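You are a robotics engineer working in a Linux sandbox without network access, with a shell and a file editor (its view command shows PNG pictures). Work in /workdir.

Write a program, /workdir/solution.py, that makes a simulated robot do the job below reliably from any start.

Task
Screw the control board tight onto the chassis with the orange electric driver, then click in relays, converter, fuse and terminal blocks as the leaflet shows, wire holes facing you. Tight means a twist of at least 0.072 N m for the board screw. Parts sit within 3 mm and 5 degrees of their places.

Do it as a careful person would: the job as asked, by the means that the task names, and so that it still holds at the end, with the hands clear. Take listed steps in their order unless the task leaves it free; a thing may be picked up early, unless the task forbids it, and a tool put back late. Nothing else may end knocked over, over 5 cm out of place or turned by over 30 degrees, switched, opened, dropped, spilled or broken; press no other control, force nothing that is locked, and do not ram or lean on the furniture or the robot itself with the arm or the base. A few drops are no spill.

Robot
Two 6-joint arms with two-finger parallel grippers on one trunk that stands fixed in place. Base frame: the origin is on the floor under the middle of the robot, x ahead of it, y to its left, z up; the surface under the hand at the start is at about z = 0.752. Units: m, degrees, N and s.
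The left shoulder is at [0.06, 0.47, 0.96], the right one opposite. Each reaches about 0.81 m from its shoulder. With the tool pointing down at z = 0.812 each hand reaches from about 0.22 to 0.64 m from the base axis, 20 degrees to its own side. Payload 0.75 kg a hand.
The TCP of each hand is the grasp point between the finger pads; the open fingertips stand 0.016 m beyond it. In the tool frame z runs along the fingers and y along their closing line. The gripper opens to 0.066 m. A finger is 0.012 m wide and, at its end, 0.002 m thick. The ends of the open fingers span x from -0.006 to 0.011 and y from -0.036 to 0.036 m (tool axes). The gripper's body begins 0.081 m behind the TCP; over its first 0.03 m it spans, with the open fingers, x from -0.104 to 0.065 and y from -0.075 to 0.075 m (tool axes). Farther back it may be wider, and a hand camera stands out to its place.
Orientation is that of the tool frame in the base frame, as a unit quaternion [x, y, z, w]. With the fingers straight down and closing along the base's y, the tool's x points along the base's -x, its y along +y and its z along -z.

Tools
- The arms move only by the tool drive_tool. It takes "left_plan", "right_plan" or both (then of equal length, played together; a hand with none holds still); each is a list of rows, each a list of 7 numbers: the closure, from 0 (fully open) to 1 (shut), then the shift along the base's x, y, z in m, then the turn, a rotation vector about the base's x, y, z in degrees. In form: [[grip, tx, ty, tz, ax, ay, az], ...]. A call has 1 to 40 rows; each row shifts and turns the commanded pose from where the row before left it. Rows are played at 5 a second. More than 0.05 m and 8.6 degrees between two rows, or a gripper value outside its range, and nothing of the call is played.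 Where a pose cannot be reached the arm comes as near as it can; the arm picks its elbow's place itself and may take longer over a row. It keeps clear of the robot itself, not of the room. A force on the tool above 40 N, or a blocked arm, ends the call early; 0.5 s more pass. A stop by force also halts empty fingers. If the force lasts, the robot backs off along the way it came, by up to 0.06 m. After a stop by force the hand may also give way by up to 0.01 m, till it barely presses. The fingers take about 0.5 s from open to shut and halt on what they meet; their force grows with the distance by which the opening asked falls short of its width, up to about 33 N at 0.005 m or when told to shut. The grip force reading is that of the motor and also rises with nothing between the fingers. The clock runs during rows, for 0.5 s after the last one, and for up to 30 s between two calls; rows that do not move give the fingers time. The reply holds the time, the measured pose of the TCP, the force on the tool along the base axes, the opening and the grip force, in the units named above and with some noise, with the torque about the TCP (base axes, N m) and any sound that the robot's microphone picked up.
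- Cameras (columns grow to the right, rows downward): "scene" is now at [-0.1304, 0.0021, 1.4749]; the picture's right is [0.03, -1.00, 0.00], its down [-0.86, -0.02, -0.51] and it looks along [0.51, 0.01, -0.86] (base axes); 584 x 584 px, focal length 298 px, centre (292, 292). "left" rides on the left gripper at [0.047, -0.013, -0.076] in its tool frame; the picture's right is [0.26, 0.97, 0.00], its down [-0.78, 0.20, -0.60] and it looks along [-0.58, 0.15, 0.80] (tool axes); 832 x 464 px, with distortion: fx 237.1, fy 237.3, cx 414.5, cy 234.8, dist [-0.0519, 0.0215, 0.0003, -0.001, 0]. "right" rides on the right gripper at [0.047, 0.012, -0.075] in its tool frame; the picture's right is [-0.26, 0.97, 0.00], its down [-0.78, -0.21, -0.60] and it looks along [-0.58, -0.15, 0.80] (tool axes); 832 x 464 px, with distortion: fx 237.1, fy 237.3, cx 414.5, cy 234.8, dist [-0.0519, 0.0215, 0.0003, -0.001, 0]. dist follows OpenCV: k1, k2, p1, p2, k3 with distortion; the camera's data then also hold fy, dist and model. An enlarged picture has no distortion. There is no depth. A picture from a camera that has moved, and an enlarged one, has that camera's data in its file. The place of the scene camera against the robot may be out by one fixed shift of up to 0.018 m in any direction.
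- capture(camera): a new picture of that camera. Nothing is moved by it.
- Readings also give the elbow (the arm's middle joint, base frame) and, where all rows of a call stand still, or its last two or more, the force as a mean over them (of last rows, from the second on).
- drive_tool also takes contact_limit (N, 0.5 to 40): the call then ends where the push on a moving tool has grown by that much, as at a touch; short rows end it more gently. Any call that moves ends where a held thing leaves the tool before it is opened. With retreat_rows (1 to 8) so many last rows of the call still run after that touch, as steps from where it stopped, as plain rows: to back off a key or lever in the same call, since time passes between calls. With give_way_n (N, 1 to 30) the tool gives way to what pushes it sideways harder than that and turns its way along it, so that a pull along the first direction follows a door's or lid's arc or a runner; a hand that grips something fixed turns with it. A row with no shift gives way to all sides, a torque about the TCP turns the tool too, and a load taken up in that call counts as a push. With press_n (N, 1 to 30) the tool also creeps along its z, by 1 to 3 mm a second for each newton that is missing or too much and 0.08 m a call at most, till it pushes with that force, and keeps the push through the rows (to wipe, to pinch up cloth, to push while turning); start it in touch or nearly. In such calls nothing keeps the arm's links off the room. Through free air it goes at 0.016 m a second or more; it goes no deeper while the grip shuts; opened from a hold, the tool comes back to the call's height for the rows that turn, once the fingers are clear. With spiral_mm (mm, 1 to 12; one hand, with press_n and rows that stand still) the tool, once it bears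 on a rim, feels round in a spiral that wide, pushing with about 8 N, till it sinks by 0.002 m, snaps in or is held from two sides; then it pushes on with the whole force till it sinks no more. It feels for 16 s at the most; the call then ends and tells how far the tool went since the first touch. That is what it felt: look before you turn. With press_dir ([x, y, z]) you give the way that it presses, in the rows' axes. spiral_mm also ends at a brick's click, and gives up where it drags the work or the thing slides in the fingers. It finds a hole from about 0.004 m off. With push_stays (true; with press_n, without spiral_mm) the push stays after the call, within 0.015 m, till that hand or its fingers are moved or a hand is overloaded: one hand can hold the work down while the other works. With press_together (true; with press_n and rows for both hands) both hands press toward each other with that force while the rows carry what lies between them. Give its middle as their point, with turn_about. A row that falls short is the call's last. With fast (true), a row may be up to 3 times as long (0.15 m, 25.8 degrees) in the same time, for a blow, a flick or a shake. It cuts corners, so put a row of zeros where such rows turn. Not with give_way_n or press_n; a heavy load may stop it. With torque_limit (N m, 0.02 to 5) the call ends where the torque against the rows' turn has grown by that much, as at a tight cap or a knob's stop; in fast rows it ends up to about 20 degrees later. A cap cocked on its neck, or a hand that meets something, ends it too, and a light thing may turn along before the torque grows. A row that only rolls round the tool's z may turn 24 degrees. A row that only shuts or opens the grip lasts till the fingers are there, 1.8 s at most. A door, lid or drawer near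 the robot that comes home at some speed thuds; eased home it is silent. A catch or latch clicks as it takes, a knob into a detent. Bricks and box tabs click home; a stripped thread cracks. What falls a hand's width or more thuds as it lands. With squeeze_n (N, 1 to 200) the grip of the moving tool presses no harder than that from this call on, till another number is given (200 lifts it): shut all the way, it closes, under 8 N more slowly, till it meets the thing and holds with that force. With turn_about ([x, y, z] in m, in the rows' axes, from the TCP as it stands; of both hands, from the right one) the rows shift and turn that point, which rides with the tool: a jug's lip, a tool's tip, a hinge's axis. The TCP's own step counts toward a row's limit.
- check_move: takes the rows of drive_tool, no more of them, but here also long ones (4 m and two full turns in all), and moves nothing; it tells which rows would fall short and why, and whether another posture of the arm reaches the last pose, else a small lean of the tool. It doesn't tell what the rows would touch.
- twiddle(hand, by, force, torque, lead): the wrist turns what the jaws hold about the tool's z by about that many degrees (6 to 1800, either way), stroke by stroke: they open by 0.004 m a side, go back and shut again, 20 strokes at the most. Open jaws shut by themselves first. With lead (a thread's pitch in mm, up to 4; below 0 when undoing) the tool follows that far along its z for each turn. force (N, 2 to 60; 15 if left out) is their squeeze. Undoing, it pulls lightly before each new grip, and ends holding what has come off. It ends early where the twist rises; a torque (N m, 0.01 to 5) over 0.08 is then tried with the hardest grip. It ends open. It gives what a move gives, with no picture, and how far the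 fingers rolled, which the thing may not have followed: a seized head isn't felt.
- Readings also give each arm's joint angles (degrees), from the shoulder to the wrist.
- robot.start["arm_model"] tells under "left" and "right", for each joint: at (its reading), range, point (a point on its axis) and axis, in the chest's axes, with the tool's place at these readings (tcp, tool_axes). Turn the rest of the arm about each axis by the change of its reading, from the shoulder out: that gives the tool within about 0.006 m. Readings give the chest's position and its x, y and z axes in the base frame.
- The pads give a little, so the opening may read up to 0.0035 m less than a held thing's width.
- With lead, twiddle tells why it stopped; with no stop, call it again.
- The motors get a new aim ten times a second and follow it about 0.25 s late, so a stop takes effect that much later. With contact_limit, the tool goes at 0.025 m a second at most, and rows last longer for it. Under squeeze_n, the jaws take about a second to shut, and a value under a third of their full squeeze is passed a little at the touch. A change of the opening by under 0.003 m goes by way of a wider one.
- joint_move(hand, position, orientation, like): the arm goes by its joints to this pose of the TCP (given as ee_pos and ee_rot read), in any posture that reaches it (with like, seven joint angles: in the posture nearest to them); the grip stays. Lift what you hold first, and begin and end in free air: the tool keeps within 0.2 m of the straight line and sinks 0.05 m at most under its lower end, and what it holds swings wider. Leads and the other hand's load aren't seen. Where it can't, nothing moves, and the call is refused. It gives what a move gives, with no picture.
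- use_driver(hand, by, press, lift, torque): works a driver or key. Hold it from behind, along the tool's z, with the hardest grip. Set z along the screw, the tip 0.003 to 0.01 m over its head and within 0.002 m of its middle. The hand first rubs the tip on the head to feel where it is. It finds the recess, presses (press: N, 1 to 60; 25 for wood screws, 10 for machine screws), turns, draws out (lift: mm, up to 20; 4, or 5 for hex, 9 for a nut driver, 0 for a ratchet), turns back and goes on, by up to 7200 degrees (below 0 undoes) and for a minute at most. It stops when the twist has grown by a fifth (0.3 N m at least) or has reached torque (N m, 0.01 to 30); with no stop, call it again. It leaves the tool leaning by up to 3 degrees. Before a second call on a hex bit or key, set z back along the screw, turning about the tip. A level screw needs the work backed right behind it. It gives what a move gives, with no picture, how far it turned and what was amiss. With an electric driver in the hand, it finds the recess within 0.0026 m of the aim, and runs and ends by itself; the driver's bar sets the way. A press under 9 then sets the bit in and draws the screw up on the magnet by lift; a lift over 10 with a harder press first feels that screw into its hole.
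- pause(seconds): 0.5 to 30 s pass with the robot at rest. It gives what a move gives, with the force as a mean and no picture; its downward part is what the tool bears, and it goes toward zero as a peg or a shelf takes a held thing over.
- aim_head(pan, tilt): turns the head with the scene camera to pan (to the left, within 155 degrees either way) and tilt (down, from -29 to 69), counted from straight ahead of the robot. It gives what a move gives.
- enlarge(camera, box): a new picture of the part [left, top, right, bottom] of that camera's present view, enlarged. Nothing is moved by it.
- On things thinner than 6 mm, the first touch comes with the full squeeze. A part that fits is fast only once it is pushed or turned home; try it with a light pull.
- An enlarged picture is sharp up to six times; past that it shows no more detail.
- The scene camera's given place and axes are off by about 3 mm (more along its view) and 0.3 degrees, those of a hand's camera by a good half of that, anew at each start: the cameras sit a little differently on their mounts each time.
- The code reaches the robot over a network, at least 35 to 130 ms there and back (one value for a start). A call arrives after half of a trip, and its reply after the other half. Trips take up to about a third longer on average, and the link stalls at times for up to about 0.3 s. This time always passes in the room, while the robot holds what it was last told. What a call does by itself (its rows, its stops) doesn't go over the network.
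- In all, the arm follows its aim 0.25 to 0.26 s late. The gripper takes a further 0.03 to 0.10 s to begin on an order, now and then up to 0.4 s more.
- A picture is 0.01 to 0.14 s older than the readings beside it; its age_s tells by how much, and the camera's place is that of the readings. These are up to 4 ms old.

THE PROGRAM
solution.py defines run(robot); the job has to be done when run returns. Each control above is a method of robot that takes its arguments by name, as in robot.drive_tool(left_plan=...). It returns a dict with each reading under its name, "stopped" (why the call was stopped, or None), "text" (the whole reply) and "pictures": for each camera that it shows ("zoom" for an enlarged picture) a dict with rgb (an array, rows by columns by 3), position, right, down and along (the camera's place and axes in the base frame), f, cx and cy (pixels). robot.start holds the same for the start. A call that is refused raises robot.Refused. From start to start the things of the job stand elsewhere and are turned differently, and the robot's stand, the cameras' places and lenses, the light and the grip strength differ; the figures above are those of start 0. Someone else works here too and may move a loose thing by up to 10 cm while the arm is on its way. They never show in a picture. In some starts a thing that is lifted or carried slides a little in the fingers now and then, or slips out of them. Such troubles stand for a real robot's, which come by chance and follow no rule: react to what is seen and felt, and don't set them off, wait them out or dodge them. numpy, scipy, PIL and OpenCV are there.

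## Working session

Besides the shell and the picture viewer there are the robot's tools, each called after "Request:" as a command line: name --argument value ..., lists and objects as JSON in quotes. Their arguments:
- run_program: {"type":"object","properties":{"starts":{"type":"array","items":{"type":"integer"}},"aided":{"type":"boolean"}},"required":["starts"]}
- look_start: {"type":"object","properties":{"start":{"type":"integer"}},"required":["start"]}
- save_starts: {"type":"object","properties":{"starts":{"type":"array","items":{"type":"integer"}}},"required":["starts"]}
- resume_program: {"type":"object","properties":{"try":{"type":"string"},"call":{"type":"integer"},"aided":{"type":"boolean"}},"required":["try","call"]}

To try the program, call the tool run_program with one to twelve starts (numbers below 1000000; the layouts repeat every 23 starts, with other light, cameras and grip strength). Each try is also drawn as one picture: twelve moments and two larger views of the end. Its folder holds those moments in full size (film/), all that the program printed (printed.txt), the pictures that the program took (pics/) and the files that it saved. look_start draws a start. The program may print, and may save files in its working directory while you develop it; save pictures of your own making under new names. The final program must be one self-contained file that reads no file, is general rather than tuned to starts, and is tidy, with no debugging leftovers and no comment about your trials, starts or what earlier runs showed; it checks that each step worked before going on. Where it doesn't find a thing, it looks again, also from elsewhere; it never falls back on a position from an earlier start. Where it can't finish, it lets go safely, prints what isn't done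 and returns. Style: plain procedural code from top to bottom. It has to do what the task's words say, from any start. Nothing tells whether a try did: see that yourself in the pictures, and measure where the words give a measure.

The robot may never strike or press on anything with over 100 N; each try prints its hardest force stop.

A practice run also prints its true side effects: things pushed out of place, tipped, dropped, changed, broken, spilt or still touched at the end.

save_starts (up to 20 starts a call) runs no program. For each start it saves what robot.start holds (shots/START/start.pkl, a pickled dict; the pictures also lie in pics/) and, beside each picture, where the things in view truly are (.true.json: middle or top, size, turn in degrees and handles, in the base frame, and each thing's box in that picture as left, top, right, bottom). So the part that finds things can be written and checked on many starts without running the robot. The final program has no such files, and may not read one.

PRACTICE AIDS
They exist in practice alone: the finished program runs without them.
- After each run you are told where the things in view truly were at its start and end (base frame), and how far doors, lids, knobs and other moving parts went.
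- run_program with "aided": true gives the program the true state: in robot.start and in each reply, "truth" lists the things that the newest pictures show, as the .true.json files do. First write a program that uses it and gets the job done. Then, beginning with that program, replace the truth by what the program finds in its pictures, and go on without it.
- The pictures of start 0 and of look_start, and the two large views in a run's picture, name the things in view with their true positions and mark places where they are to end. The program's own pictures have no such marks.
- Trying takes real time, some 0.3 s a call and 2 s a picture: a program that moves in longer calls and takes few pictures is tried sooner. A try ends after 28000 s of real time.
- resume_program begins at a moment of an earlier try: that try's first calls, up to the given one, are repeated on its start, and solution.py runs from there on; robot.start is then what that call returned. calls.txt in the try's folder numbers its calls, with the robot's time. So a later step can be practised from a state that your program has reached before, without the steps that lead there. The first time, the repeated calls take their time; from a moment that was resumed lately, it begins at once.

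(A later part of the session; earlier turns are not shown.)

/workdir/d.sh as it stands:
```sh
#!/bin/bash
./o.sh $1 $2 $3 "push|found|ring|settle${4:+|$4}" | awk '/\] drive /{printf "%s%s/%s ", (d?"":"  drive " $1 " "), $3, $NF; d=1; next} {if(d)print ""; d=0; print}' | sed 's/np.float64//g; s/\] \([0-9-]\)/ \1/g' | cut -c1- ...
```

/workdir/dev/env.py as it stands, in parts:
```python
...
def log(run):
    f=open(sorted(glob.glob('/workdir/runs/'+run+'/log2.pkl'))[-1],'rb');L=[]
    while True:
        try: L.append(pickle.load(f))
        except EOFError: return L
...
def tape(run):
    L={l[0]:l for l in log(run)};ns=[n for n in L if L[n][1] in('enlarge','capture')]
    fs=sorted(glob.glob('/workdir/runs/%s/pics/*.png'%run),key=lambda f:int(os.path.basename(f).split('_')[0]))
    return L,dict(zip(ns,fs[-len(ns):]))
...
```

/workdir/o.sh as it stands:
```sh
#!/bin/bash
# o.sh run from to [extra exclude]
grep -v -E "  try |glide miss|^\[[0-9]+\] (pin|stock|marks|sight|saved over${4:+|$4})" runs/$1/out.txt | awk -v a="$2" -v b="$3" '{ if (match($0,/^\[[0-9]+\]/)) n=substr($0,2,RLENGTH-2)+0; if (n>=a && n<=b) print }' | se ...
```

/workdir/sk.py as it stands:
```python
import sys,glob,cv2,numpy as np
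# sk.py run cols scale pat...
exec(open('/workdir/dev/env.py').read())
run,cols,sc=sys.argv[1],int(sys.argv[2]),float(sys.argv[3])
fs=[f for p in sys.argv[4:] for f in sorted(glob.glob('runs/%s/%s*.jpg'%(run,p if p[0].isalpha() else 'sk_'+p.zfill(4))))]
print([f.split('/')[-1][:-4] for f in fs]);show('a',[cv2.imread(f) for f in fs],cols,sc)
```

```bash
cd /workdir && cat src/g_find.py
```

```text
# ------------------------------------------------------------------ finding things

def new_thing(kind, frame=None, model=None):
    return {"kind": kind, "frame": frame, "model": model or MODELS[kind], "seat": None, "home": None, "tight": False,
            "marks": np.zeros(2), "tried": []}


def things_of(job, kind):
    return [thing for thing in job["things"] if thing["kind"] == kind]


def middle_of(thing):
    return carry(thing["frame"], thing["model"]["middle"])


def lose(job, thing, point):
    """Note that a thing has gone astray near this point."""
    thing["frame"], thing["seat"], job["lost at"][thing["kind"]] = None, None, point


def forget(job, thing):
    """Give up a thing's place; one that has been given up twice is passed over in later pictures."""
    job["misses"].append((thing["kind"], middle_of(thing)))
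    thing["frame"] = None


def bench_tiles(view):
    """Rows of boxes that cover the bench in the scene camera's view."""
    whole = len(view["free"])
    pixels = np.clip(project(view, [[0.2, 0.72, MAT], [0.2, -0.72, MAT], [0.95, 0, MAT + 0.28]]), 0, whole)
    side = round(whole * view["f"] / 1400)
    counts = np.minimum(np.ceil(np.ptp(pixels, axis=0) / side), whole // side).astype(int)
    left, top = np.clip((pixels.min(0) + pixels.max(0) - counts * side) // 2, 0, whole - counts * side).astype(int)
    return [[[x, y, x + side, y + side] for x in range(left, left + counts[0] * side, side)]
            for y in range(top, top + counts[1] * side, side)]


def bench_picture(job):
    """The whole bench, put together from enlarged pictures that are evened out by a wide one."""
    wide = job["robot"].capture(camera="scene")["pictures"]["scene"]["rgb"]
    shots = [[job["robot"].enlarge(camera="scene", box=box)["pictures"]["zoom"] for box in row] for row in job["tiles"]]
    rgb = np.vstack([np.hstack([shot["rgb"] * np.float32(wide[y0:y1, x0:x1].mean((0, 1)) / shot["rgb"].mean((0, 1)))
                                for shot, (x0, y0, x1, y1) in zip(*row)]) for row in zip(shots, job["tiles"])])
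    if job["gains"] is None:
        job["gains"] = mat_gains(rgb)
    return as_picture(dict(shots[0][0], rgb=rgb), job["scene"]["frame"], job["gains"])


def cut_out(picture, points, most):
    """The part of a picture round the points, reduced to so many pixels a side at most."""
    whole = np.array(picture["free"].shape[::-1])
    pixels = project(picture, points)
    low = np.clip(pixels.min(0) - 16, 0, whole - 32).astype(int)
    high = np.clip(pixels.max(0) + 16, low + 32, whole).astype(int)
    step = int((high - low).max() // most) + 1
    size = np.maximum((high - low) // step, 1)
    part = slice(low[1], low[1] + size[1] * step), slice(low[0], low[0] + size[0] * step)
    return {"frame": picture["frame"], "f": picture["f"] / step, "centre": (picture["centre"] + 0.5 - low) / step - 0.5,
            **{key: cv2.resize(picture[key][part], size, interpolation=cv2.INTER_AREA) for key in ("rgb", "free")}}


def looks(tones, colour):
    """Where no other colour fits much better than this one."""
    best = np.min([colour_distance(tones, other) for other in COLOURS if other != "metal"], 0)
    return colour_distance(tones, colour) < np.minimum(1.3 * best + 0.05, 0.6)


def bench_grid(step, height):
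    x, y = np.meshgrid(np.arange(0.2, 1.0, step), np.arange(-0.74, 0.74, step), indexing="ij")
    return np.stack([x, y, np.full_like(x, height)], -1)


def on_map(cells, points):
    """What a map of the bench, in cells of 4 mm, holds at these points."""
    return sample(cells, (np.asarray(points)[..., 1::-1] - [-0.74, 0.2]) / (4 * MM))


def unexplained(job, picture, but, on_work):
    """Where the picture shows none of the known things but trays; or, with on_work, where it shows their plates."""
    taken, work = np.zeros((2, *picture["free"].shape), np.uint8)
    for thing in standing(job, but):
        boxes = solids_of([thing])
        if thing["kind"] in ("chassis", "board", "board rest", "screw plate"):
            paint(work, picture, np.vstack([corners(box) for box in boxes]), 1)
            boxes = boxes[1:]
        for box in [] if thing["kind"] == "bench" or "tray" in thing["kind"] else boxes:
            paint(taken, picture, around(corners(box), 2.5 * MM), 1)
    return picture["free"] * ((work == on_work) & (taken == 0))


def patches(rgb, colour, size):
    """Where a picture has this colour. Bare metal of this size (pixels) is told by being brighter than what is round
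    it or, seen from close by, paler."""
    if colour != "metal":
        return looks(tone(rgb), colour)
    backdrop = cv2.medianBlur(np.clip(rgb, 0, 255).astype(np.uint8), min(int(size * 0.7), 60) * 2 + 3)
    tint, tint_round = (norm(tone(each)[..., 1:]) for each in (rgb, backdrop))
    paler = (tint < 0.7 * tint_round - 0.04) & (size > 36)
    return ((rgb[..., 0] > 1.15 * backdrop[..., 0] + 9) | paler) & (tint < 0.28)


def likely_spots(job, picture, model, but=(), on_work=False):
    """Places on the bench where the picture has a patch of the model's colour and size, the clearest first."""
    cells = 12
    grid = bench_grid(model["size"] / cells, MAT + model["rests"][0][1] * MM)
    pixels = project(picture, grid)
    patch = patches(sample(picture["rgb"], pixels), model["colour"], cells)
    patch = np.float32(patch & (sample(unexplained(job, picture, but, on_work), pixels) > 250))
    patch *= on_map(job["bench"], on_level(picture, pixels, MAT))
    near, far = (cv2.GaussianBlur(patch, (0, 0), cells * k, borderType=cv2.BORDER_CONSTANT) for k in (0.36, 1))
    response = near - far * model["small"]
    peaks = (response == cv2.dilate(response, np.ones((7, 7)))) & (response > 0.025)
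    peaks &= grid[..., 0] < (0.85 if model["small"] else 1)
    return grid[peaks][np.argsort(-response[peaks])]


def resting_place(job, picture, spot, height):
    """Where the ray to the spot first comes to this height over the mat or something flat on it."""
    pixel, best = project(picture, spot), None
    for centre, half in solids_of(standing(job)):
        point = on_level(picture, pixel, centre[2, 3] + half[2] + height)
        flat = centre[2, 2] > 0.99 and half[:2].min() > 0.019
        if flat and np.all(np.abs(carry(inverse(centre), point))[:2] < half[:2] - 5 * MM):
            best = point if best is None or point[2] > best[2] else best
    return spot if best is None else best


def filling(picture, model, frame, blockers):
    """How much more of a small thing's outline is filled with its colour than of a band round it."""
    pixel_size = carry(inverse(picture["frame"]), frame[:3, 3])[2] / picture["f"]
    if "patches" not in picture:
        picture["patches"] = patches(picture["rgb"], model["colour"], model["size"] / pixel_size)
    inside, band = np.zeros((2, *picture["free"].shape), np.uint8)
    for box in placed(model["solids"], frame):
        paint(inside, picture, corners(box), 1)
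        paint(band, picture, corners((box[0], box[1] + 5 * MM)), 1)
    for box in placed(model["solids"], frame):
        paint(band, picture, corners((box[0], box[1] + 1.5 * MM)), 0)
    shares = []
    for mask in (inside, band):
        rows, columns = np.nonzero(mask & picture["free"])
        some = np.c_[columns, rows][::len(rows) // 300 + 1]
        eye = picture["frame"][:3, 3]
        some = some[~hidden(eye, eye + rays(picture, some) * (norm(frame[:3, 3] - eye) - model["size"]), blockers)]
        shares.append(picture["patches"][some[:, 1], some[:, 0]].sum() / max(len(some), 1))
    return shares[0] - 2 * shares[1]


def rough_frames(job, picture, model, spot, blockers):
    """The few ways of lying near the spot that suit the picture best."""
    size = model["size"]
    blur = max(1.2, round(size / 14 * picture["f"] / carry(inverse(picture["frame"]), spot)[2], 1))
    steps = sorted(range(-6, 7), key=abs)
    offsets = np.array([pose((x * size / 14, y * size / 14, 0)) for x in steps for y in steps])
    starts = []
    for rotation, height, period in model["rests"]:
        level = on_level(picture, project(picture, spot), MAT + height * MM)
        middle = resting_place(job, picture, spot, height * MM) if model["small"] else level
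        ranked = []
        for yaw in range(0, period, 12):
            frames = offsets @ upright(middle, wrap(yaw, period)) @ pose(rotation=rotation) @ pose(-model["middle"])
            scores = rank_frames(picture, model, frames, blur, blockers)
            ranked.append((scores.max(), frames[scores.argmax()]))
        starts += sorted(ranked, key=lambda entry: -entry[0])[:period // 90 + 2]
    least = max(0.1, 0.6 * max(score for score, _ in starts))
    return [fit([picture], model, frame, spread((size * 100, size * 100, 0.05), (0.3, 0.3, 10)),
                (round(2 * blur) + 1, 4, 3), blockers, carry(frame, model["middle"]))["frame"]
            for score, frame in starts if score > least]


def close_views(pictures, model, spot):
    return [cut_out(picture, around(spot, model["radius"] + model["size"] / 2), 260 if model["small"] else 900)
            for picture in pictures]


def judge(views, model, frame, blockers):
    """Fit the model to the first view. Its merit tells how well all the views bear it out: about 1 or more if the
    thing is there."""
    small, raised_up = model["small"], model["colour"] in ("steel", "board", "orange") and not model["small"]
    sigma = spread(5, (1.5, 1.5, 8)) if raised_up else spread((2, 2, 0.05), (0.2, 0.2, 8))
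    fits = []
    for view in views:
        start = fits[0]["frame"] if fits else frame
        found = fit([view], model, start, sigma, (6, 4, 3) if small and not fits else (10, 7, 5, 4, 3), blockers,
                    carry(start, model["middle"]))
        extra = filling(view, model, found["frame"], blockers) if small else 0.35
        extra += 0.15 * (model["colour"] == "metal") + 0.12 * (small and lean_of(start) < 45)
        fits.append(dict(found, merit=found["hits"] / (found["shown"] + 6) + extra))
    weights = [min(each["shown"], 20) + 1 for each in fits]
    return dict(fits[0], merit=np.average([each["merit"] for each in fits], weights=weights))


def match_near(job, pictures, model, spot, blockers):
    """The best fit of the model near the spot in the first picture, however it lies; the others are witnesses."""
    rough = cut_out(pictures[0], around(spot, model["radius"] + model["size"] / 2), 110 if model["small"] else 260)
    views = close_views(pictures, model, spot)
    fits = [judge(views, model, frame, blockers) for frame in rough_frames(job, rough, model, spot, blockers)]
    return max(fits, key=lambda found: found["merit"], default={"merit": 0})


def read_marks(job, picture, thing):
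    """Tell a part's top by its print or screws, and a terminal block's front by its wire holes; turn its frame to
    suit. thing["marks"] sums up how clearly the front and the top have been seen."""
    (centre, half), = solids_of([thing])
    eye, blockers = picture["frame"][:3, 3], blockers_for(job, [thing])
    grid = np.stack(np.meshgrid(*[np.linspace(-0.7, 0.7, 15)] * 2), -1).reshape(-1, 2)
    for i, (axis, marked) in enumerate(((0, -1), (2, 1))):
        side = np.sign((eye - centre[:3, 3]) @ centre[:3, axis])
        points = carry(centre, np.insert(grid, axis, side, 1) * half)
        facing = unit(eye - points.mean(0)) @ centre[:3, axis] * side
        pixels = project(picture, points)
        shown = (sample(picture["free"], pixels) > 250) & ~hidden(eye, points, blockers)
        if facing > 0.25 and shown.mean() > 0.7:
            shades = tone(sample(picture["rgb"], pixels[shown]))[:, 0]
            plane = np.c_[grid[shown], np.ones(shown.sum())]
            busy = np.ptp(np.percentile(shades - plane @ np.linalg.lstsq(plane, shades, rcond=None)[0], [4, 96]))
            note("marks", thing["kind"], axis, side, facing, busy)  # DEV
            thing["marks"][i] += side * marked * np.clip((busy - 0.3) / 0.15, -1, 1) * min(2 * facing, 1)
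    for mark, axis in zip(thing["marks"], (Z, X)):
        if mark < 0:
            thing["frame"] = nudged(thing["frame"], np.r_[0 * Z, thing["frame"][:3, :3] @ axis * np.pi], centre[:3, 3])
    thing["marks"] = np.abs(thing["marks"])


def find_kind(job, picture, kind, most, near=None):
    """The frames of up to so many things of this kind that the picture shows and that aren't known yet: on the mat and
    the trays or, near a given point, on the work itself."""
    model, blockers, fits, chosen = MODELS[kind], blockers_for(job), [], []
    misses = [point for other, point in job["misses"] if other == kind]
    known = [point for point in misses if (norm(misses - point) < 0.012).sum() > 1]
    known += [middle_of(thing) for thing in standing(job) if thing["model"].get("colour") == model["colour"]]
    spots = likely_spots(job, picture, model, on_work=near is not None)
    for spot in [spot for spot in spots if near is None or norm((spot - near)[:2]) < 0.16][:5 + 13 * model["small"]]:
        found = match_near(job, [picture], model, spot, blockers)
        note("  try", kind, spot, found.get("hits"), found.get("share"), found["merit"])  # DEV
        if found["merit"] > (0.85 if near is None else 1.05) and found["hits"] > (7 if near is None else 11):
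            fits.append(found)
        chosen, taken = [], list(known)
        for found in sorted(fits, key=lambda each: -each["merit"]):
            middle = carry(found["frame"], model["middle"])
            alone = all(norm(middle - point) > 0.55 * model["size"] for point in taken)
            if len(chosen) < most and alone and on_map(job["bench"], middle):
                chosen.append(found)
                taken.append(middle)
        if len(chosen) == most and chosen[-1]["merit"] > 1.2 and near is None:
            break
    for found in chosen:  # DEV
        note("found", kind, carry(found["frame"], model["middle"]) * 1000, yaw_of(found["frame"]), lean_of(found["frame"]), found["hits"], found["share"], found["merit"])  # DEV
    return [found["frame"] for found in chosen]


def find_missing(job, picture, kinds=MODELS):
    """Look in the picture for each thing whose place isn't known."""
    for kind in kinds:
        missing = [thing for thing in things_of(job, kind) if thing["frame"] is None]
        frames = find_kind(job, picture, kind, len(missing)) if missing else []
        if len(frames) < len(missing) and kind in job["lost at"]:
            frames += find_kind(job, picture, kind, 1, job["lost at"][kind])
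        for thing, frame in zip(missing, frames):
            thing["frame"], thing["marks"] = frame, np.zeros(2)
            holder, rest = things_of(job, "holder")[0], things_of(job, "board rest")[0]
            if kind in PARTS:
                read_marks(job, picture, thing)
            elif kind == "chassis":
                level_scene(job, picture, thing)
            elif kind == "board" and thing["home"] is None and rest["frame"] is None:
                rest["frame"] = upright([*frame[:2, 3], MAT], yaw_of(frame))
            elif kind == "driver" and holder["frame"] is not None and (inverse(holder["frame"]) @ frame)[1, 3] < 0:
                holder["frame"] = holder["frame"] @ upright(0 * Z, 180 * (thing["home"] is None))


def level_scene(job, picture, chassis):
    """The chassis lies level on the mat: that tells how the scene camera truly sits."""
    level = upright([*chassis["frame"][:2, 3], MAT + 12 * MM], wrap(yaw_of(chassis["frame"]), 180))
    seen = chassis["frame"] @ upright(0 * Z, 180 * round((yaw_of(level) - yaw_of(chassis["frame"])) / 180))
    picture["frame"] = job["scene"]["frame"] = level @ inverse(seen) @ picture["frame"]
    chassis["frame"] = level


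def map_mat(job, picture):
    """Note where the mat is bare and how far it reaches, in cells of 4 mm."""
    tones = tone(sample(picture["rgb"], project(picture, bench_grid(4 * MM, MAT))))
    job["bare"] = np.uint8(colour_distance(tones, "mat") < 0.17)
    labels = cv2.connectedComponents(cv2.morphologyEx(job["bare"], cv2.MORPH_OPEN, np.ones((11, 11))))[1]
    areas = np.bincount(labels[labels > 0], minlength=1)
    mat = np.uint8(areas[labels] >= 0.15 * areas.max())
    job["bench"] = cv2.fillConvexPoly(np.zeros_like(mat), cv2.convexHull(cv2.findNonZero(mat)), 1)


def take_stock(job, picture):
    """Check in a picture of the whole bench that the loose things are still in their places, and find the rest."""
    map_mat(job, picture)
    doubtful = []
    for thing in standing(job):
        if thing["kind"] not in ("bench", "chassis") and not thing["seat"]:
            model = thing["model"]
            found = judge(close_views([picture], model, middle_of(thing)), model, thing["frame"], blockers_for(job, [thing]))
            note("stock", thing["kind"], found["hits"], found["shown"], found["merit"])  # DEV
            if found["merit"] < 0.85 and found["shown"] > (12 if model["small"] else 60):
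                doubtful.append((thing, thing["frame"]))
    for thing, _ in doubtful:
        thing["frame"] = None
    find_missing(job, picture)
    for thing, frame in doubtful:
        if thing["frame"] is None and thing["kind"] not in HANDLED:
            thing["frame"] = frame


def survey(job):
    for arm in job["arms"]:
        if not arm["load"]:
            park(job, arm)
    picture = bench_picture(job)
    for arm in job["arms"]:
        mask_arm(picture, arm)
    take_stock(job, picture)
    sketch_all(job, picture)  # DEV


def loose_things(job, kind):
    return [thing for thing in standing(job) if thing["kind"] == kind and not thing["seat"]]


def look_about(job, kind, count):
    """Look with the hands' cameras till so many loose things of this kind are known: where one was lost or else behind
    the chassis, then all over the bench."""
    first = job["lost at"].get(kind, middle_of(things_of(job, "chassis")[0]) + X * 0.13) * [1, 1, 0] + Z * MAT
    points = [np.array([x, y * side, MAT]) for side in (-1, 1) for x, y in (
        (0.4, 0.08), (0.58, 0.08), (0.76, 0.1), (0.76, 0.35), (0.55, 0.33), (0.34, 0.3), (0.38, 0.56), (0.65, 0.58))]
    for point in [first] + sorted(points, key=lambda point: norm(point - first)):
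        arm = job["arms"][int(point[1] < 0)]
        q = viewpoint(job, arm, point, 0.25, (75, 62, 50, 40)) if len(loose_things(job, kind)) < count else None
        if q is not None:
            travel(job, arm, q)
            sight(job, arm)
            find_missing(job, hand_picture(job, arm, around(point, 0.15)), [kind])


def hunt(job, kind):
    """Find a loose thing of this kind."""
    survey(job)
    look_about(job, kind, 1)
    if not loose_things(job, kind):
        job["misses"] = []
        raise Trouble("no " + kind + " is to be seen")
```

```bash
cd /workdir && ./d.sh 028_start71 196 215 "pin|sight|glide" | cut -c1-200 | head; python3 sk.py 028_start71 2 0.7 349 351 205 207 208 209
```

```text
[202] saved step09 t=261 cpu=44
[202] STEP 9 tighten the screw at (-63, -100)
[202] driver plan right 12 [0. 0. 0.2 85 [(0.9), (0.9), (1.2), 100.0]
[206] close driver 75 75 1.21 [-0.85 -1.51 0.69 0.12 0.25 -0.2 ]
[208] near 145 0.986 0.972 [-0.43 0.22 0.03 -0.02 -0.33 0.28]
[210] opening 41.6 42 [0.96 -1.01 -0.02 0.02 -0.09 0.09]
['sk_0349_134', 'sk_0349_135', 'sk_0351_136', 'sk_0208_095']
```

View /workdir/view/a.jpg

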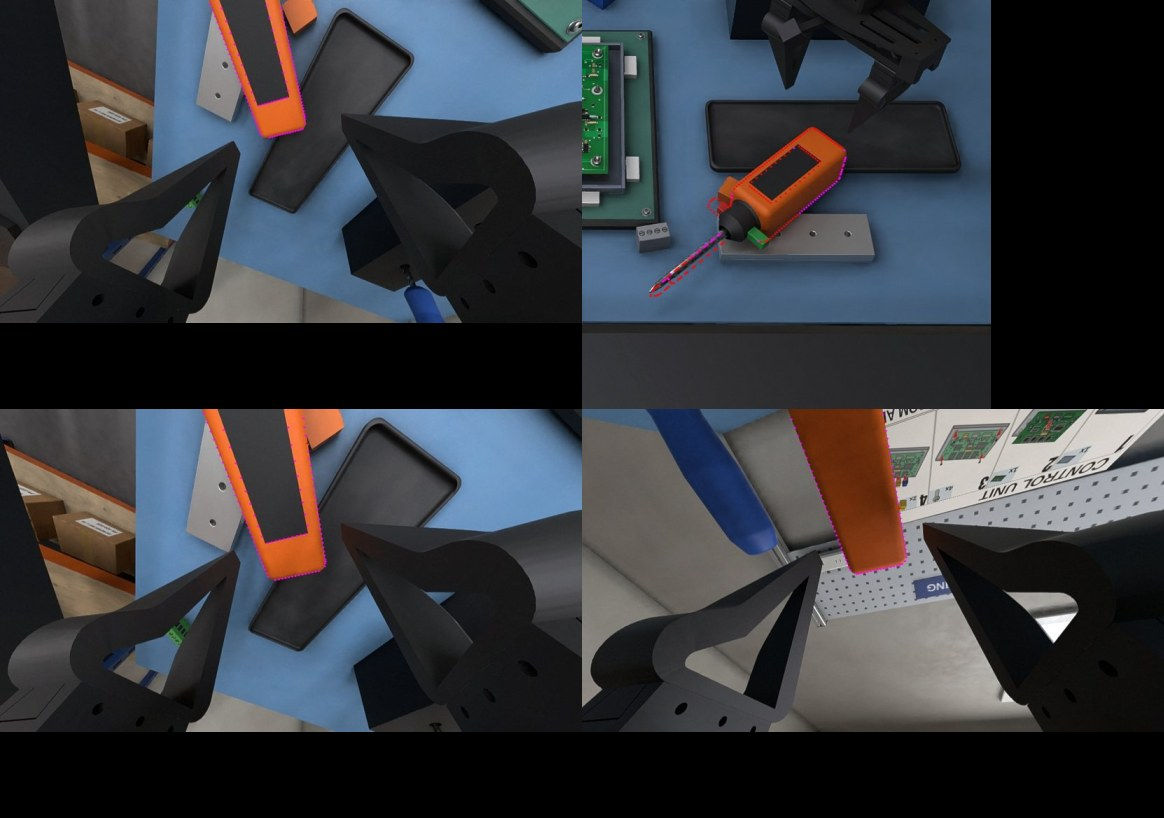

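```bash
cd /workdir && grep -h -A1 "out of reach" runs/02[5-8]*/out.txt | cut -c1-260; cat > /tmp/a.py <<'E'
import sys; sys.path.insert(0,'/workdir/dev')
from env import *
for run in sorted(glob.glob('runs/02[578]_*')):
    run=run[5:];L=log(run);prev=None;out=[]
    for l in L:
        r=l[3]
        if 'left_ee_pos' not in r: continue
        if prev:
            for s in('left','right'):
                a,b=prev[s+'_joint angles'][5],r[s+'_joint angles'][5]
                if a*b<=0 and abs(a-b)>3: out.append('%d%s%s:%.0f>%.0f'%(l[0],s[0],l[1][0],a,b))
        prev=r
    print(run,' '.join(out))
E
python3 /tmp/a.py
```

```text
   # 325 drive_tool {'oor': ["right hand out of reach, approached as far as the arm can: row 11 (row 11: the arm can't take that pose from this posture; short by 0.015 m and 3.0 degrees)"]}
[325] out of step right [ 12.69 -10.62 126.96 -42.2    0.01  30.3 ] [-35.08 -28.65 110.35   0.59  86.63  -0.41]
025_start46 71rd:30>-32 83rd:-27>33
025_start49 123rd:27>-30 135rd:-28>42
025_start52 191rd:70>-41 302rd:-30>30 355rd:24>-20 377rd:-87>86 413ld:86>-26 422ld:-25>50 571ld:30>-22 581ld:-24>48
025_start55 
027_start24 202rd:79>-69 357rd:-59>87 369rd:87>-69 453rd:-64>86 465rd:86>-68 546rd:-64>86 558rd:86>-69 650rd:-65>86 662rd:86>-68 746rd:-63>86 758rd:86>-68 840rd:-63>86
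027_start25 246rd:58>-44 525rd:-66>87
027_start32 217rd:71>-58 363rd:-55>86 645rd:18>-47 658rd:-47>39 675rd:39>-22 685rd:-23>46
027_start34 48ld:25>-29 59ld:-24>41 153rd:29>-30 165rd:-28>33 249rd:61>-58 382rd:-48>86 672rd:33>-33 684rd:-31>40
028_start63 55ld:28>-32 63ld:-34>41 189rd:31>-24 198rd:-24>23 317rd:21>-32 321rd:-32>86 333rd:86>-28 343rd:-27>72 767rd:28>-23 777rd:-23>38
028_start70 551ld:27>-34 559ld:-35>86
028_start71 181rd:58>-44 325rd:-57>0 358rd:61>-48 369rd:-54>86 745rd:64>-40 755rd:-42>34
028_start74 51ld:29>-24 62ld:-23>41 254rd:43>-65 431rd:-66>63 479ld:56>-25 488ld:-26>50
```

```bash
cd /workdir && grep -h "stopped" runs/028_start63/out.txt runs/028_start70/out.txt | cut -c1-200; ./d.sh 028_start63 76 205 "pin|sight|glide|stock|try|marks|dab|deeper" | cut -c1-170
```

```text
   # 265 drive_tool {'stopped': 'stopped in row 4 (right hand): the force on the tool passed its limit at 40 N (the readings are from after the stop); the commanded pose is now the measured one', 'sto
   # 268 drive_tool {'stopped': 'stopped in row 1 (right hand): the force on the tool passed its limit at 50 N (the readings are from after the stop); the commanded pose is now the measured one', 'sto
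   # 270 drive_tool {'stopped': 'stopped in row 1 (right hand): the force on the tool passed its limit at 52 N (the readings are from after the stop); the commanded pose is now the measured one', 'sto
   # 272 drive_tool {'stopped': 'stopped in row 6 (right hand): the force on the tool passed its limit at 52 N (the readings are from after the stop); the commanded pose is now the measured one', 'sto
   # 742 drive_tool {'stopped': 'stopped in row 1 (right hand): the held thing left the tool; the commanded pose is now the measured one', 'stopped in row 1 (right hand)': 'the held thing left the too
While trying to click in the orange terminal block at (-57, -52.2): the left arm was stopped on its way
[78] load 774 0.749 [1.1 0.01 0.49 0.33 0.07 -0.12] tip [1.12 -0.1 0.5 ]
[83] load 788 0.746 [-0.05 0.13 -0.02 0.03 0.03 -0.09] tip [-0.03 0.11 -0.02]
[91] load 811 0.767 [-0.1 -0.34 -0.21 0.08 -0.23 -0.11] tip [-0.17 -0.38 -0.18]
[95] load 802 0.745 [0.04 0.32 0.37 -0.12 -0.01 0.01] tip [0.04 0.36 0.36]
[103] load 540 0.852 [0.18 -0.64 -0.96 0.35 -0.03 0.22] tip [0.16 -0.73 -0.95]
[108] seated board 726 0.909 [0.24 -0.76 0.3 -0.16 -0.2 -0.14]
[108] saved step05 t=142 cpu=36
[108] STEP 5 set a screw at (63, 100)
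[108] plan screw [0.34 -0.16 0.75] left cost 1.12 pitch 37.5 width 0.009 skew 0 stop None
[113] close screw 22 81 0.76 [2.23 1.51 -0.13 -0.05 -0.01 0.04]
[113] other 0.77 [2.26 1.5 0. -0.01 -0.01 0.22]
[113] other 0.785 [0.53 3.78 0. -0.01 -0.03 0.63]
While trying to set a screw at (63, 100): the screw isn't where it was seen
[113] saved trouble t=153 cpu=39
[125] plan screw [0.34 -0.16 0.75] left cost 1.08 pitch 37.5 width 0.009 skew 0 stop None
[129] close screw 23 83 0.761 [2.26 1.78 -0.03 0.12 -0.04 0.11]
[129] other 0.755 [0.56 4.06 0. -0.01 -0.03 0.6 ]
[129] other 0.774 [0.54 4.09 0. -0. -0.04 0.48]
[129] other 0.827 [42.97 -10.3 -8. -74.83 55.3 86.27]
While trying to set a screw at (63, 100): the screw isn't where it was seen
[129] saved trouble t=172 cpu=45
[141] plan screw [0.36 -0.37 0.75] right cost 0.0791 pitch 0.0195 width 0.009 skew 0 stop (array([0.33, 0. , 0.74]), (0.0))
[145] close screw 41 47 1.62 [-1.55 -0.51 -0.25 -0.11 -0.16 0.34]
[147] near 86 0.851 0.907 [0.1 -0.05 -0.33 -0.24 -0.59 0.09]
[149] opening 7.9 9 [0.13 0.52 0.26 -0.13 -0.09 -0.21]
[155] load 26 0.929 [-0.11 -0.11 0.36 -0.18 -0.83 0. ] tip [-0.36 -0.05 0.36]
[158] plan screw [0.33 -0. 0.75] left cost 0.0787 pitch 7.33 width 0.009 skew 0 stop None
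[163] close screw 42 54 1.47 [-1.42 -0.2 -0.34 -0.39 -0.01 0.33]
[165] near 85 0.733 0.714 [0.09 -0.1 -0.42 -0.47 -0.28 0.04]
[167] opening 7.8 9 [0.69 0.01 0.56 -0.09 0.29 0.42]
[176] load 54 0.771 [0.84 -0.08 -0.7 1.39 0.13 -0.33] tip [0.87 -0.53 -0.72]
[188] saved step06 t=247 cpu=54
[188] STEP 6 set a screw at (-63, 100)
[188] plan screw [0.46 -0.34 0.76] right cost 1.91 pitch 45 width 0.009 skew 0 stop None
[192] close screw 63 90 1.51 [0.28 0.01 -0.01 0.23 0.1 0.49]
[194] near 106 0.567 0.677 [-0.26 -0.24 0.15 -0.47 0.68 -0.11]
[196] opening 7.9 9 [0.64 -0.23 0.41 0.07 0.2 -0.2 ]
[205] load 70 0.814 [-0.41 -0.04 -0.62 1.94 -3.23 -1.92] tip [-1.16 -0.9 0.07]
```

```bash
cd /workdir && ./d.sh 028_start63 252 368 "pin|sight|stock|try|marks|dab|deeper" | cut -c1-170 | grep -v "glide" ; ./o.sh 028_start63 262 274 "pin|sight|stop" | cut -c1-170; python3 sk.py 028_start63 3 0.5 113 261 263 2[789]  3[01]; python3 - <<'E'
import sys; sys.path.insert(0,'/workdir/dev')
from env import *
L=tape('028_start63')[0]
for n in (15,120,283,312,340):
    for m in range(n,0,-1):
        T=[t for t in L[m][3].get('truth') or [] if 'screw' in t['name'] and 'driver' not in t['name']]
        if len(T)>3: print(m,[(t['centre'],t.get('tilt')) for t in T]);break
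E
```

```text
[258] saved step08 t=331 cpu=62
[258] STEP 8 set a screw at (-63, -100)
[258] plan screw [0.36 -0.29 0.74] right cost 3.38 pitch 22 width 0.009 skew 0 stop None
[262] close screw 16 77 0.854 [-0.13 -0.05 0.03 -0. -0. 1.41]
[262] other 0.846 [-3.69 -1.75 -0. 0. -0. 12.17]
[262] other 0.747 [19.38 3.59 8. 112.23 -11. -129.07]
[262] other 0.97 [-10.31 3.41 8. 112.26 -11.03 -129.13]
[264] near 48 0.287 0.3 [-0.04 -0.06 0.26 0.03 0.02 0.77]
 # 265 drive_tool {'stopped': 'stopped in row 4 (right hand): the force on the tool passed its limit at 40 N (the readings are from after the stop); the commanded pose is
[265] out of step right [47.17 18.76 135.68 -59.68 20.39 -69.49] [46.39 20.79 134.81 -64.46 18.78 -65.47]
 # 268 drive_tool {'stopped': 'stopped in row 1 (right hand): the force on the tool passed its limit at 50 N (the readings are from after the stop); the commanded pose is
[268] out of step right [47.5 18.97 135.99 -63.62 20.47 -66.37] [45.57 22.36 134.48 -65.16 17.81 -64.77]
 # 270 drive_tool {'stopped': 'stopped in row 1 (right hand): the force on the tool passed its limit at 52 N (the readings are from after the stop); the commanded pose is
[270] out of step right [47.44 18.85 136.17 -64.43 20.06 -65.56] [46.45 20.6 134.93 -64.43 18.86 -65.49]
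 # 272 drive_tool {'stopped': 'stopped in row 6 (right hand): the force on the tool passed its limit at 52 N (the readings are from after the stop); the commanded pose is
[272] out of step right [47.45 18.99 136.15 -65.37 20. -64.48] [46.4 21.64 134.78 -66.33 18.41 -63.48]
[274] opening 0 9 [-4.04 1.74 13.07 -0.46 -1.15 0.04]
While trying to set a screw at (-63, -100): the fingers didn't close on the screw as they should
[276] saved trouble t=356 cpu=64
[290] plan screw [0.36 -0.29 0.74] right cost 3.43 pitch 29.5 width 0.009 skew 0 stop None
[294] close screw 15 69 0.604 [2.18 2.03 0.26 -0. -0.04 0.75]
[294] other 0.993 [-4.04 6.5 0. -0. 0.01 95.25]
[294] other 0.975 [-4.04 6.5 -0. -0. 0.01 95.25]
[294] other 0.737 [37.51 2.42 0. 0.01 0. -155.89]
[294] plan screw [0.35 -0.28 0.74] right cost 2.81 pitch 29.5 width 0.009 skew 0 stop None
[298] close screw 31 76 0.791 [-7.66 -2.67 0.05 0.06 0.03 7.27]
[298] other 0.857 [-4.15 -2.75 8. -67.55 -60.52 77.61]
[298] other 0.863 [-4.13 -2.76 8. -67.56 -60.51 77.6 ]
[298] other 0.767 [29.77 -2.53 -0. 0.01 0. 4.89]
While trying to set a screw at (-63, -100): the screw isn't where it was seen
[298] saved trouble t=382 cpu=71
[310] plan screw [0.36 -0.29 0.74] right cost 3.48 pitch 29.5 width 0.009 skew 0 stop None
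[314] close screw 13 64 0.575 [2.8 2.64 0.16 0.01 0.02 0.48]
[314] other 0.84 [2.94 1.5 0. 0. 0. 9.15]
[314] other 0.752 [-3.71 7.19 -0. -0. 0. 94.93]
[314] other 0.687 [34.37 5.51 0. -0. 0. 37.07]
[316] near 28 0.211 0.0896 [-0.16 0.06 0.18 0. 0.11 -0.07]
[316] plan screw [0.36 -0.29 0.74] right cost 3.4 pitch 37 width 0.009 skew 0 stop None
[320] close screw 24 66 0.797 [1.71 3.02 0.01 -0. -0.04 -0.57]
[320] other 0.774 [-5.22 4.1 -0. 0.01 -0.02 84.6 ]
[320] other 0.748 [-5.22 4.09 -0. 0.01 -0.01 84.53]
[320] other 0.729 [23.13 2.98 -0. 0.01 -0. -176.14]
While trying to set a screw at (-63, -100): the screw isn't where it was seen
[320] saved trouble t=405 cpu=77
[332] plan screw [0.51 -0.38 0.74] right cost 3.51 pitch 44.5 width 0.009 skew 0 stop None
[336] close screw 35 62 1.43 [-1.17 1.92 -0.05 0.02 0.11 0.16]
[338] near 53 0.482 0.42 [0.44 -0.2 -0.34 0.04 0.01 0.88]
[341] opening 7.9 9 [3.19 -1.42 -0.48 0.2 0.44 -0.3 ]
[350] load 41 0.837 [-3.72 0.26 -0.67 -0.32 -6.93 -0.15] tip [-5.56 0.36 -1.39]
[354] load 40 0.87 [-0.2 0.33 0.55 -0.33 -0.09 -0.31] tip [-0.22 0.47 0.53]
[262] close screw 16 77 0.854 [-0.13 -0.05 0.03 -0. -0. 1.41]
[262] other 0.846 [-3.69 -1.75 -0. 0. -0. 12.17]
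[262] other 0.747 [19.38 3.59 8. 112.23 -11. -129.07]
[262] other 0.97 [-10.31 3.41 8. 112.26 -11.03 -129.13]
[264] near 48 0.287 0.3 [-0.04 -0.06 0.26 0.03 0.02 0.77]
 # 265 drive_tool {'stopped': 'stopped in row 4 (right hand): the force on the tool passed its limit at 40 N (the readings are from after the stop); the commanded pose is
[265] out of step right [47.17 18.76 135.68 -59.68 20.39 -69.49] [46.39 20.79 134.81 -64.46 18.78 -65.47]
[267] settle miss [-1.39 2.11 8.87 -0.08 -0.89 0.51] [-22. -11.1 32.7]
 # 268 drive_tool {'stopped': 'stopped in row 1 (right hand): the force on the tool passed its limit at 50 N (the readings are from after the stop); the commanded pose is
[268] out of step right [47.5 18.97 135.99 -63.62 20.47 -66.37] [45.57 22.36 134.48 -65.16 17.81 -64.77]
[269] settle miss [-2.07 1.9 9.24 -0.19 -0.93 0.73] [-0.7 0. 1.2]
 # 270 drive_tool {'stopped': 'stopped in row 1 (right hand): the force on the tool passed its limit at 52 N (the readings are from after the stop); the commanded pose is
[270] out of step right [47.44 18.85 136.17 -64.43 20.06 -65.56] [46.45 20.6 134.93 -64.43 18.86 -65.49]
[271] settle miss [-1.49 1.74 9.92 -0. -1.05 0.78] [1.1 1.3 -0.7]
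 # 272 drive_tool {'stopped': 'stopped in row 6 (right hand): the force on the tool passed its limit at 52 N (the readings are from after the stop); the commanded pose is
[272] out of step right [47.45 18.99 136.15 -65.37 20. -64.48] [46.4 21.64 134.78 -66.33 18.41 -63.48]
[273] push 0.3 [-1.33 3.36 13.05 0.49 -1.3 0.5 ] [1.4 0.2 0. ]
[274] opening 0 9 [-4.04 1.74 13.07 -0.46 -1.15 0.04]
While trying to set a screw at (-63, -100): the fingers didn't close on the screw as they should
['sk_0113_045', 'sk_0113_046']
111 [([0.356, -0.368, 0.75], 0), ([0.541, -0.235, 0.75], 0), ([0.511, -0.383, 0.743], 81), ([0.458, -0.337, 0.754], 0)]
201 [([0.543, 0.15, 0.77], 0), ([0.541, -0.235, 0.75], 0), ([0.511, -0.383, 0.743], 81), ([0.419, 0.15, 0.803], 3)]
201 [([0.543, 0.15, 0.77], 0), ([0.541, -0.235, 0.75], 0), ([0.511, -0.383, 0.743], 81), ([0.419, 0.15, 0.803], 3)]
201 [([0.543, 0.15, 0.77], 0), ([0.541, -0.235, 0.75], 0), ([0.511, -0.383, 0.743], 81), ([0.419, 0.15, 0.803], 3)]
```

View /workdir/view/a.jpg

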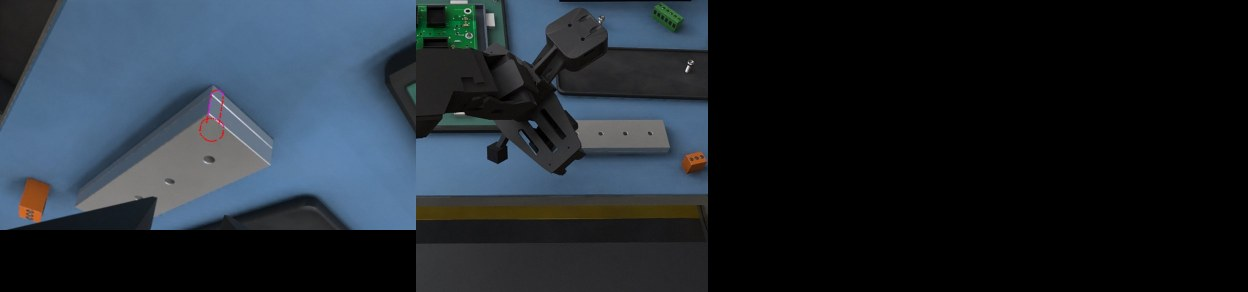

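```bash
cd /workdir && grep -E "(found|try|stock) screw" runs/028_start63/out.txt | cut -c1-150 | awk '/try screw \[/{if($NF>0.8)print;next}{print}' | head -50; ls runs/028_start63/survey*; for r in runs/02[578]_*; do echo $r $(grep -c "found screw plate" $r/out.txt) $(grep "try screw plate" $r/out.txt | head -2 | cut -c20-); done
```

```text
[17]   try screw plate [0.63 0.42 0.75] 38 0.905 1.14
[17]   try screw plate [ 0.37 -0.22  0.75] 74 0.841 1.14
[17]   try screw plate [ 0.96 -0.57  0.75] 38 0.463 0.782
[17]   try screw plate [0.96 0.68 0.75] 31 0.383 0.706
[17]   try screw plate [ 0.75 -0.6   0.75] 24 0.286 0.617
[17] found screw plate [654.48 409.95 746.  ] -8.53 0.0114 38 0.905 1.14
[17]   try screw [ 0.47 -0.34  0.75] 14 0.56 1.52
[17]   try screw [ 0.34 -0.28  0.75] 12 0.444 0.916
[17]   try screw [ 0.38 -0.16  0.75] 12 0.444 0.884
[17]   try screw [ 0.34 -0.16  0.75] 12 0.48 1.04
[17]   try screw [ 0.55 -0.24  0.75] 19 0.731 1.37
[17]   try screw [ 0.36 -0.37  0.75] 18 0.72 1.33
[17]   try screw [ 0.51 -0.38  0.75] 14 0.583 0.892
[17] found screw [ 464.32 -338.59  756.  ] 0.29 0.0155 14 0.56 1.52
[17] found screw [ 547.1  -236.15  752.  ] 0.926 0.0116 19 0.731 1.37
[17] found screw [ 361.71 -370.18  752.  ] -0.693 0.0195 18 0.72 1.33
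[17] found screw [ 342.25 -159.7   752.  ] -0.276 0.0207 12 0.48 1.04
[125] stock screw plate 38 42 1.14
[125] stock screw 14 25 1.51
[125] stock screw 19 26 1.37
[125] stock screw 18 25 1.33
[125]   try screw [ 0.34 -0.28  0.75] 12 0.444 0.932
[125]   try screw [ 0.34 -0.16  0.75] 12 0.48 1.04
[125]   try screw [ 0.38 -0.16  0.75] 9 0.36 0.912
[125]   try screw [ 0.51 -0.38  0.75] 15 0.577 0.862
[125]   try screw [0.53 0.25 0.75] 24 0.828 0.818
[125] found screw [ 342.21 -159.8   752.  ] -0.145 0.0193 12 0.48 1.04
[141] stock screw plate 38 42 1.14
[141] stock screw 14 25 1.5
[141] stock screw 19 26 1.37
[141] stock screw 19 25 1.35
[141]   try screw [ 0.34 -0.28  0.75] 12 0.444 0.932
[141]   try screw [ 0.34 -0.16  0.75] 11 0.44 0.999
[141]   try screw [ 0.38 -0.16  0.75] 12 0.444 0.896
[141]   try screw [ 0.51 -0.38  0.75] 14 0.583 0.897
[141] found screw [ 355.86 -286.66  744.  ] 169 82 12 0.444 0.932
[290] stock screw plate 37 42 1.12
[290] stock screw 11 26 0.835
[290]   try screw [ 0.34 -0.28  0.75] 12 0.444 0.92
[290]   try screw [ 0.34 -0.16  0.75] 13 0.52 1.08
[290]   try screw [ 0.38 -0.16  0.75] 12 0.444 0.897
[290]   try screw [ 0.51 -0.38  0.75] 13 0.591 0.906
[290] found screw [ 355.87 -286.65  744.  ] 169 82 12 0.444 0.92
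[310] stock screw plate 38 42 1.14
[310]   try screw [ 0.34 -0.28  0.75] 12 0.444 0.92
[310]   try screw [ 0.34 -0.16  0.75] 13 0.52 1.06
[310]   try screw [ 0.38 -0.16  0.75] 12 0.444 0.883
[310]   try screw [ 0.51 -0.38  0.75] 11 0.5 0.885
[310] found screw [ 355.88 -286.65  744.  ] 169 82 12 0.444 0.92
[332] stock screw plate 38 42 1.14
runs/028_start63/survey_0017.jpg
runs/028_start63/survey_0125.jpg
runs/028_start63/survey_0141.jpg
runs/028_start63/survey_0290.jpg
runs/028_start63/survey_0310.jpg
runs/028_start63/survey_0332.jpg
runs/025_start46 1 ate [0.55 0.24 0.75] 28 0.667 0.933 ate [0.55 0.34 0.75] 11 0.256 0.574
runs/025_start49 1 ate [0.57 0.26 0.75] 29 0.527 0.825 ate [0.58 0.39 0.75] 16 0.291 0.612
runs/025_start52 1 ate [0.62 0.22 0.75] 13 0.255 0.578 ate [0.62 0.27 0.75] 14 0.286 0.605
runs/025_start55 1 ate [ 0.36 -0.17 0.75] 87 0.989 1.28
runs/027_start24 1 ate [0.63 0.27 0.75] 26 0.634 0.903 ate [0.63 0.39 0.75] 37 0.902 1.14
runs/027_start25 1 ate [0.55 0.36 0.75] 28 0.667 0.933 ate [0.53 0.51 0.75] 14 0.311 0.625
runs/027_start32 1 ate [0.62 0.45 0.75] 38 0.884 1.13 ate [ 0.35 -0.17 0.75] 80 0.909 1.2
runs/027_start34 1 ate [0.54 0.39 0.75] 18 0.367 0.677 ate [ 0.36 -0.17 0.75] 86 0.977 1.26
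runs/028_start63 1 ate [0.63 0.42 0.75] 38 0.905 1.14 ate [ 0.37 -0.22 0.75] 74 0.841 1.14
runs/028_start70 1 ate [0.63 0.27 0.75] 26 0.634 0.903 ate [0.64 0.4 0.75] 35 0.875 1.11
runs/028_start71 1 ate [0.53 0.35 0.75] 18 0.439 0.733 ate [0.52 0.49 0.75] 15 0.319 0.633
runs/028_start74 1 ate [0.57 0.28 0.75] 25 0.595 0.871 ate [0.57 0.38 0.75] 39 0.929 1.16
```

```bash
cd /workdir && python3 sk.py 028_start63 1 0.55 survey_0017; cat dev/tsurvey.py
```

```text
['survey_0017']
exec(open('/workdir/dev/env.py').read())
NAMES={'white converter':'converter','red fuse carrier':'fuse','board screw':'screw','control board':'board','control chassis':'chassis','electric cross screwdriver':'driver'}
for pat in sys.argv[1:]:
  for run in sorted({r for r,n in snaps(pat,'survey')}):
    n=snaps(run,'survey')[0][1]
    if n>20: continue
    t0=time.time();o=io.StringIO();DEV['sk']=[]
    with contextlib.redirect_stdout(o): job,a,r=replay(run,n,'survey')
    cv2.imwrite('/workdir/view/find_%s.jpg'%run,DEV['sk'][-1])
    open('/tmp/find_%s.txt'%run,'w').write(o.getvalue())
    L=tape(run)[0]
    T=list({(t['name'],tuple(t['centre'])):t for m in L if m<45 for t in L[m][3].get('truth') or []}.values())
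    out=[];E=[]
    for t in job['things'][1:]:
        if t['frame'] is None: out.append('MISSING '+t['kind']);continue
        c=[x for x in T if NAMES.get(x['name'],x['name'])==t['kind']]
        if not c: continue
        m=middle_of(t) if t['kind']!='screw' else carry(t['frame'],mm(0,0,10));x=min(c,key=lambda x:norm(x['centre']-m));E.append(((m-x['centre'])*1000,t,x))
    off=np.median([e[0] for e in E],0)*[1,1,0] if E else np.zeros(3)
    for e,t,x in E:
        e=e-off;dy=0 if t['kind']=='screw' else wrap(yaw_of(t['frame'])-x['yaw']-90,360 if 'block' in t['kind'] or t['kind']=='board' else 180)
        if t['model']['size']>.05: e[2]=0
        if norm(e)>4 or (abs(dy)>3 and not (abs(dy)>177 and t['marks'][0]<.5)) or abs(lean_of(t['frame'])-x['tilt'])>4 or (t['kind'] in PARTS and (t['marks'][1]<.5 )): out.append('%s %s yaw %.0f lean %.0f/%d %s'%(t['kind'],e.round(1),dy,lean_of(t['frame']),x['tilt'],t['marks']))
    B=bench_grid(.004,0)[job['bench']>0]
    print(run,B.min(0)[:2],B.max(0)[:2],'%.1fs'%(time.time()-t0),off.round(1),*out,sep=' | ')
```

View /workdir/view/a.jpg

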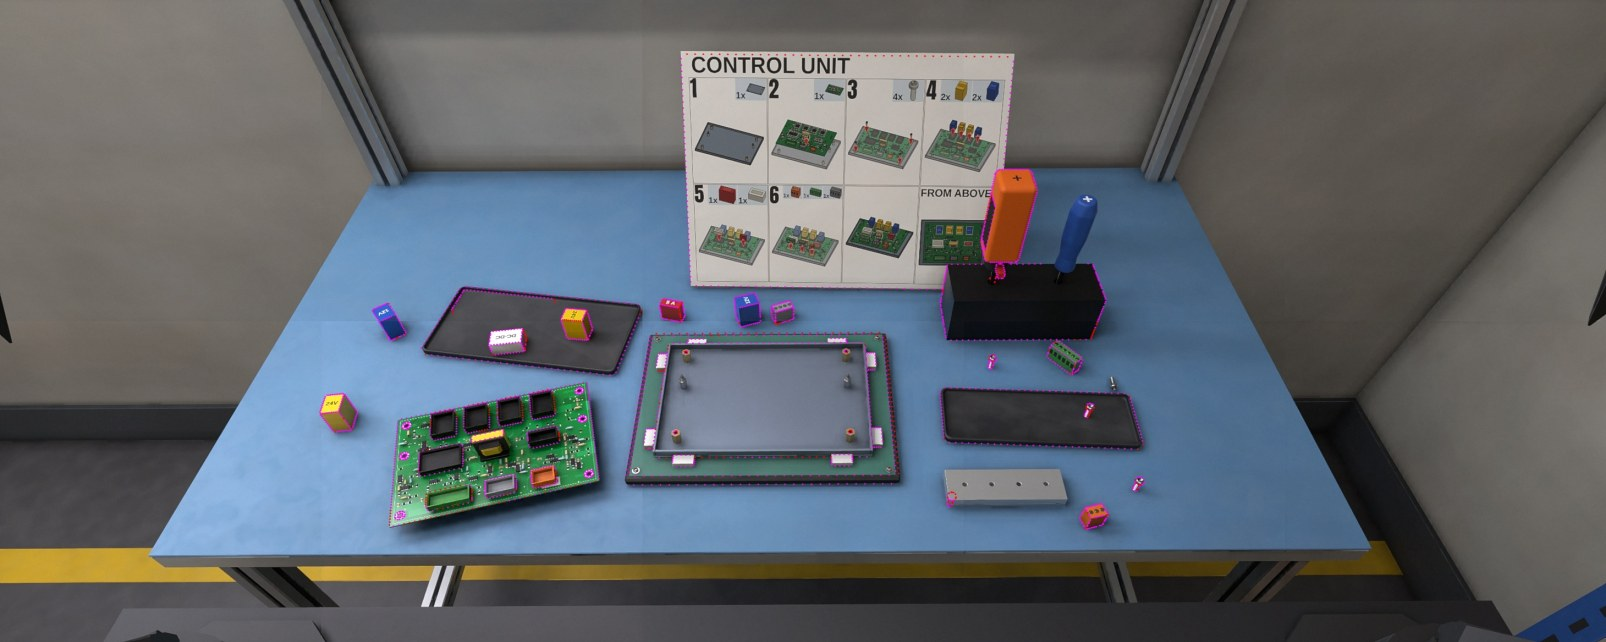

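```bash
cd /workdir && grep -h "close screw" runs/02[578]_*/out.txt | awk '{print $NF=="" ? "" : $6}' | sort -n | tr '\n' ' ' | cut -c1-400; echo; grep -h "\] close" runs/02[578]_*/out.txt | grep -v screw | sed 's/ \[.*//' | awk '{print $NF}' | sort -n | head -20 | tr '\n' ' '; echo; ./d.sh 028_start70 730 790 "pin|sight|stock|try|marks|dab|deeper" | cut -c1-200 | grep -v glide
```

```text
0.575 0.604 0.76 0.761 0.791 0.797 0.854 1.06 1.08 1.16 1.43 1.45 1.47 1.47 1.48 1.48 1.5 1.5 1.51 1.51 1.52 1.52 1.53 1.53 1.53 1.53 1.54 1.54 1.55 1.55 1.55 1.55 1.56 1.57 1.58 1.58 1.58 1.6 1.61 1.61 1.61 1.61 1.61 1.62 1.63 1.63 1.65 1.66 1.67 1.68 1.69 1.7 1.73 1.74 1.75 

0.12 0.942 1.06 1.14 1.15 1.17 1.17 1.18 1.19 1.19 1.2 1.21 1.21 1.21 1.22 1.22 1.22 1.23 1.24 1.24 
[732] close orange terminal block 61 70 1.6 [0.24 0.18 -0.62 -0.09 0.05 1.24]
[732] plan orange terminal block [0.36 -0.14 0.75] right cost 0.143 pitch 15 width 0.014 skew 0 stop None
[736] close orange terminal block 44 44 1.69 [-0.13 -0.02 0.12 -0.11 0.11 0.19]
[738] near 135 0.964 0.94 [0.29 -0.07 -0.26 -0.04 -0.88 0.22]
[740] opening 12.8 14 [-0.78 1.17 -0.55 -0.33 -0.27 0.06]
While trying to click in the orange terminal block at (-57, -52.2): the orange terminal block has left the right hand
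[741] saved trouble t=1000 cpu=85
 # 742 drive_tool {'stopped': 'stopped in row 1 (right hand): the held thing left the tool; the commanded pose is now the measured one', 'stopped in row 1 (right hand)': 'the held thing left the tool;
[742] out of step left [-51.03 27.65 102.17 6.44 12.82 -6.18] [35.13 -28.84 111.75 -0.02 86.48 -0.21]
While trying to click in the orange terminal block at (-57, -52.2): the left arm was stopped on its way
[743] saved trouble t=1002 cpu=85
[760] close orange terminal block 64 70 1.66 [0.2 0.45 -0.25 0.04 0.21 1.16]
[760] plan orange terminal block [0.36 -0.13 0.75] right cost 0.417 pitch 15 width 0.02 skew 0 stop None
[764] close orange terminal block 26 26 1.63 [0.07 -0.16 -0.24 -0.19 -0.23 0.26]
[766] near 95 1 1 [-0.04 -0.09 0.23 -0.12 -0.08 -0.31]
[771] opening 18.8 20 [-0.81 -1.47 -5.17 -0.59 -0.04 0.21]
[780] load 35 0.66 [-0.03 -0.12 -0.93 0.53 0.29 -0. ] tip [0.03 -0.24 -0.9 ]
 # 785 drive_tool {'heard': 'snap'}
[785] stir 0 0 [0.44 0.55 -5.98]
```

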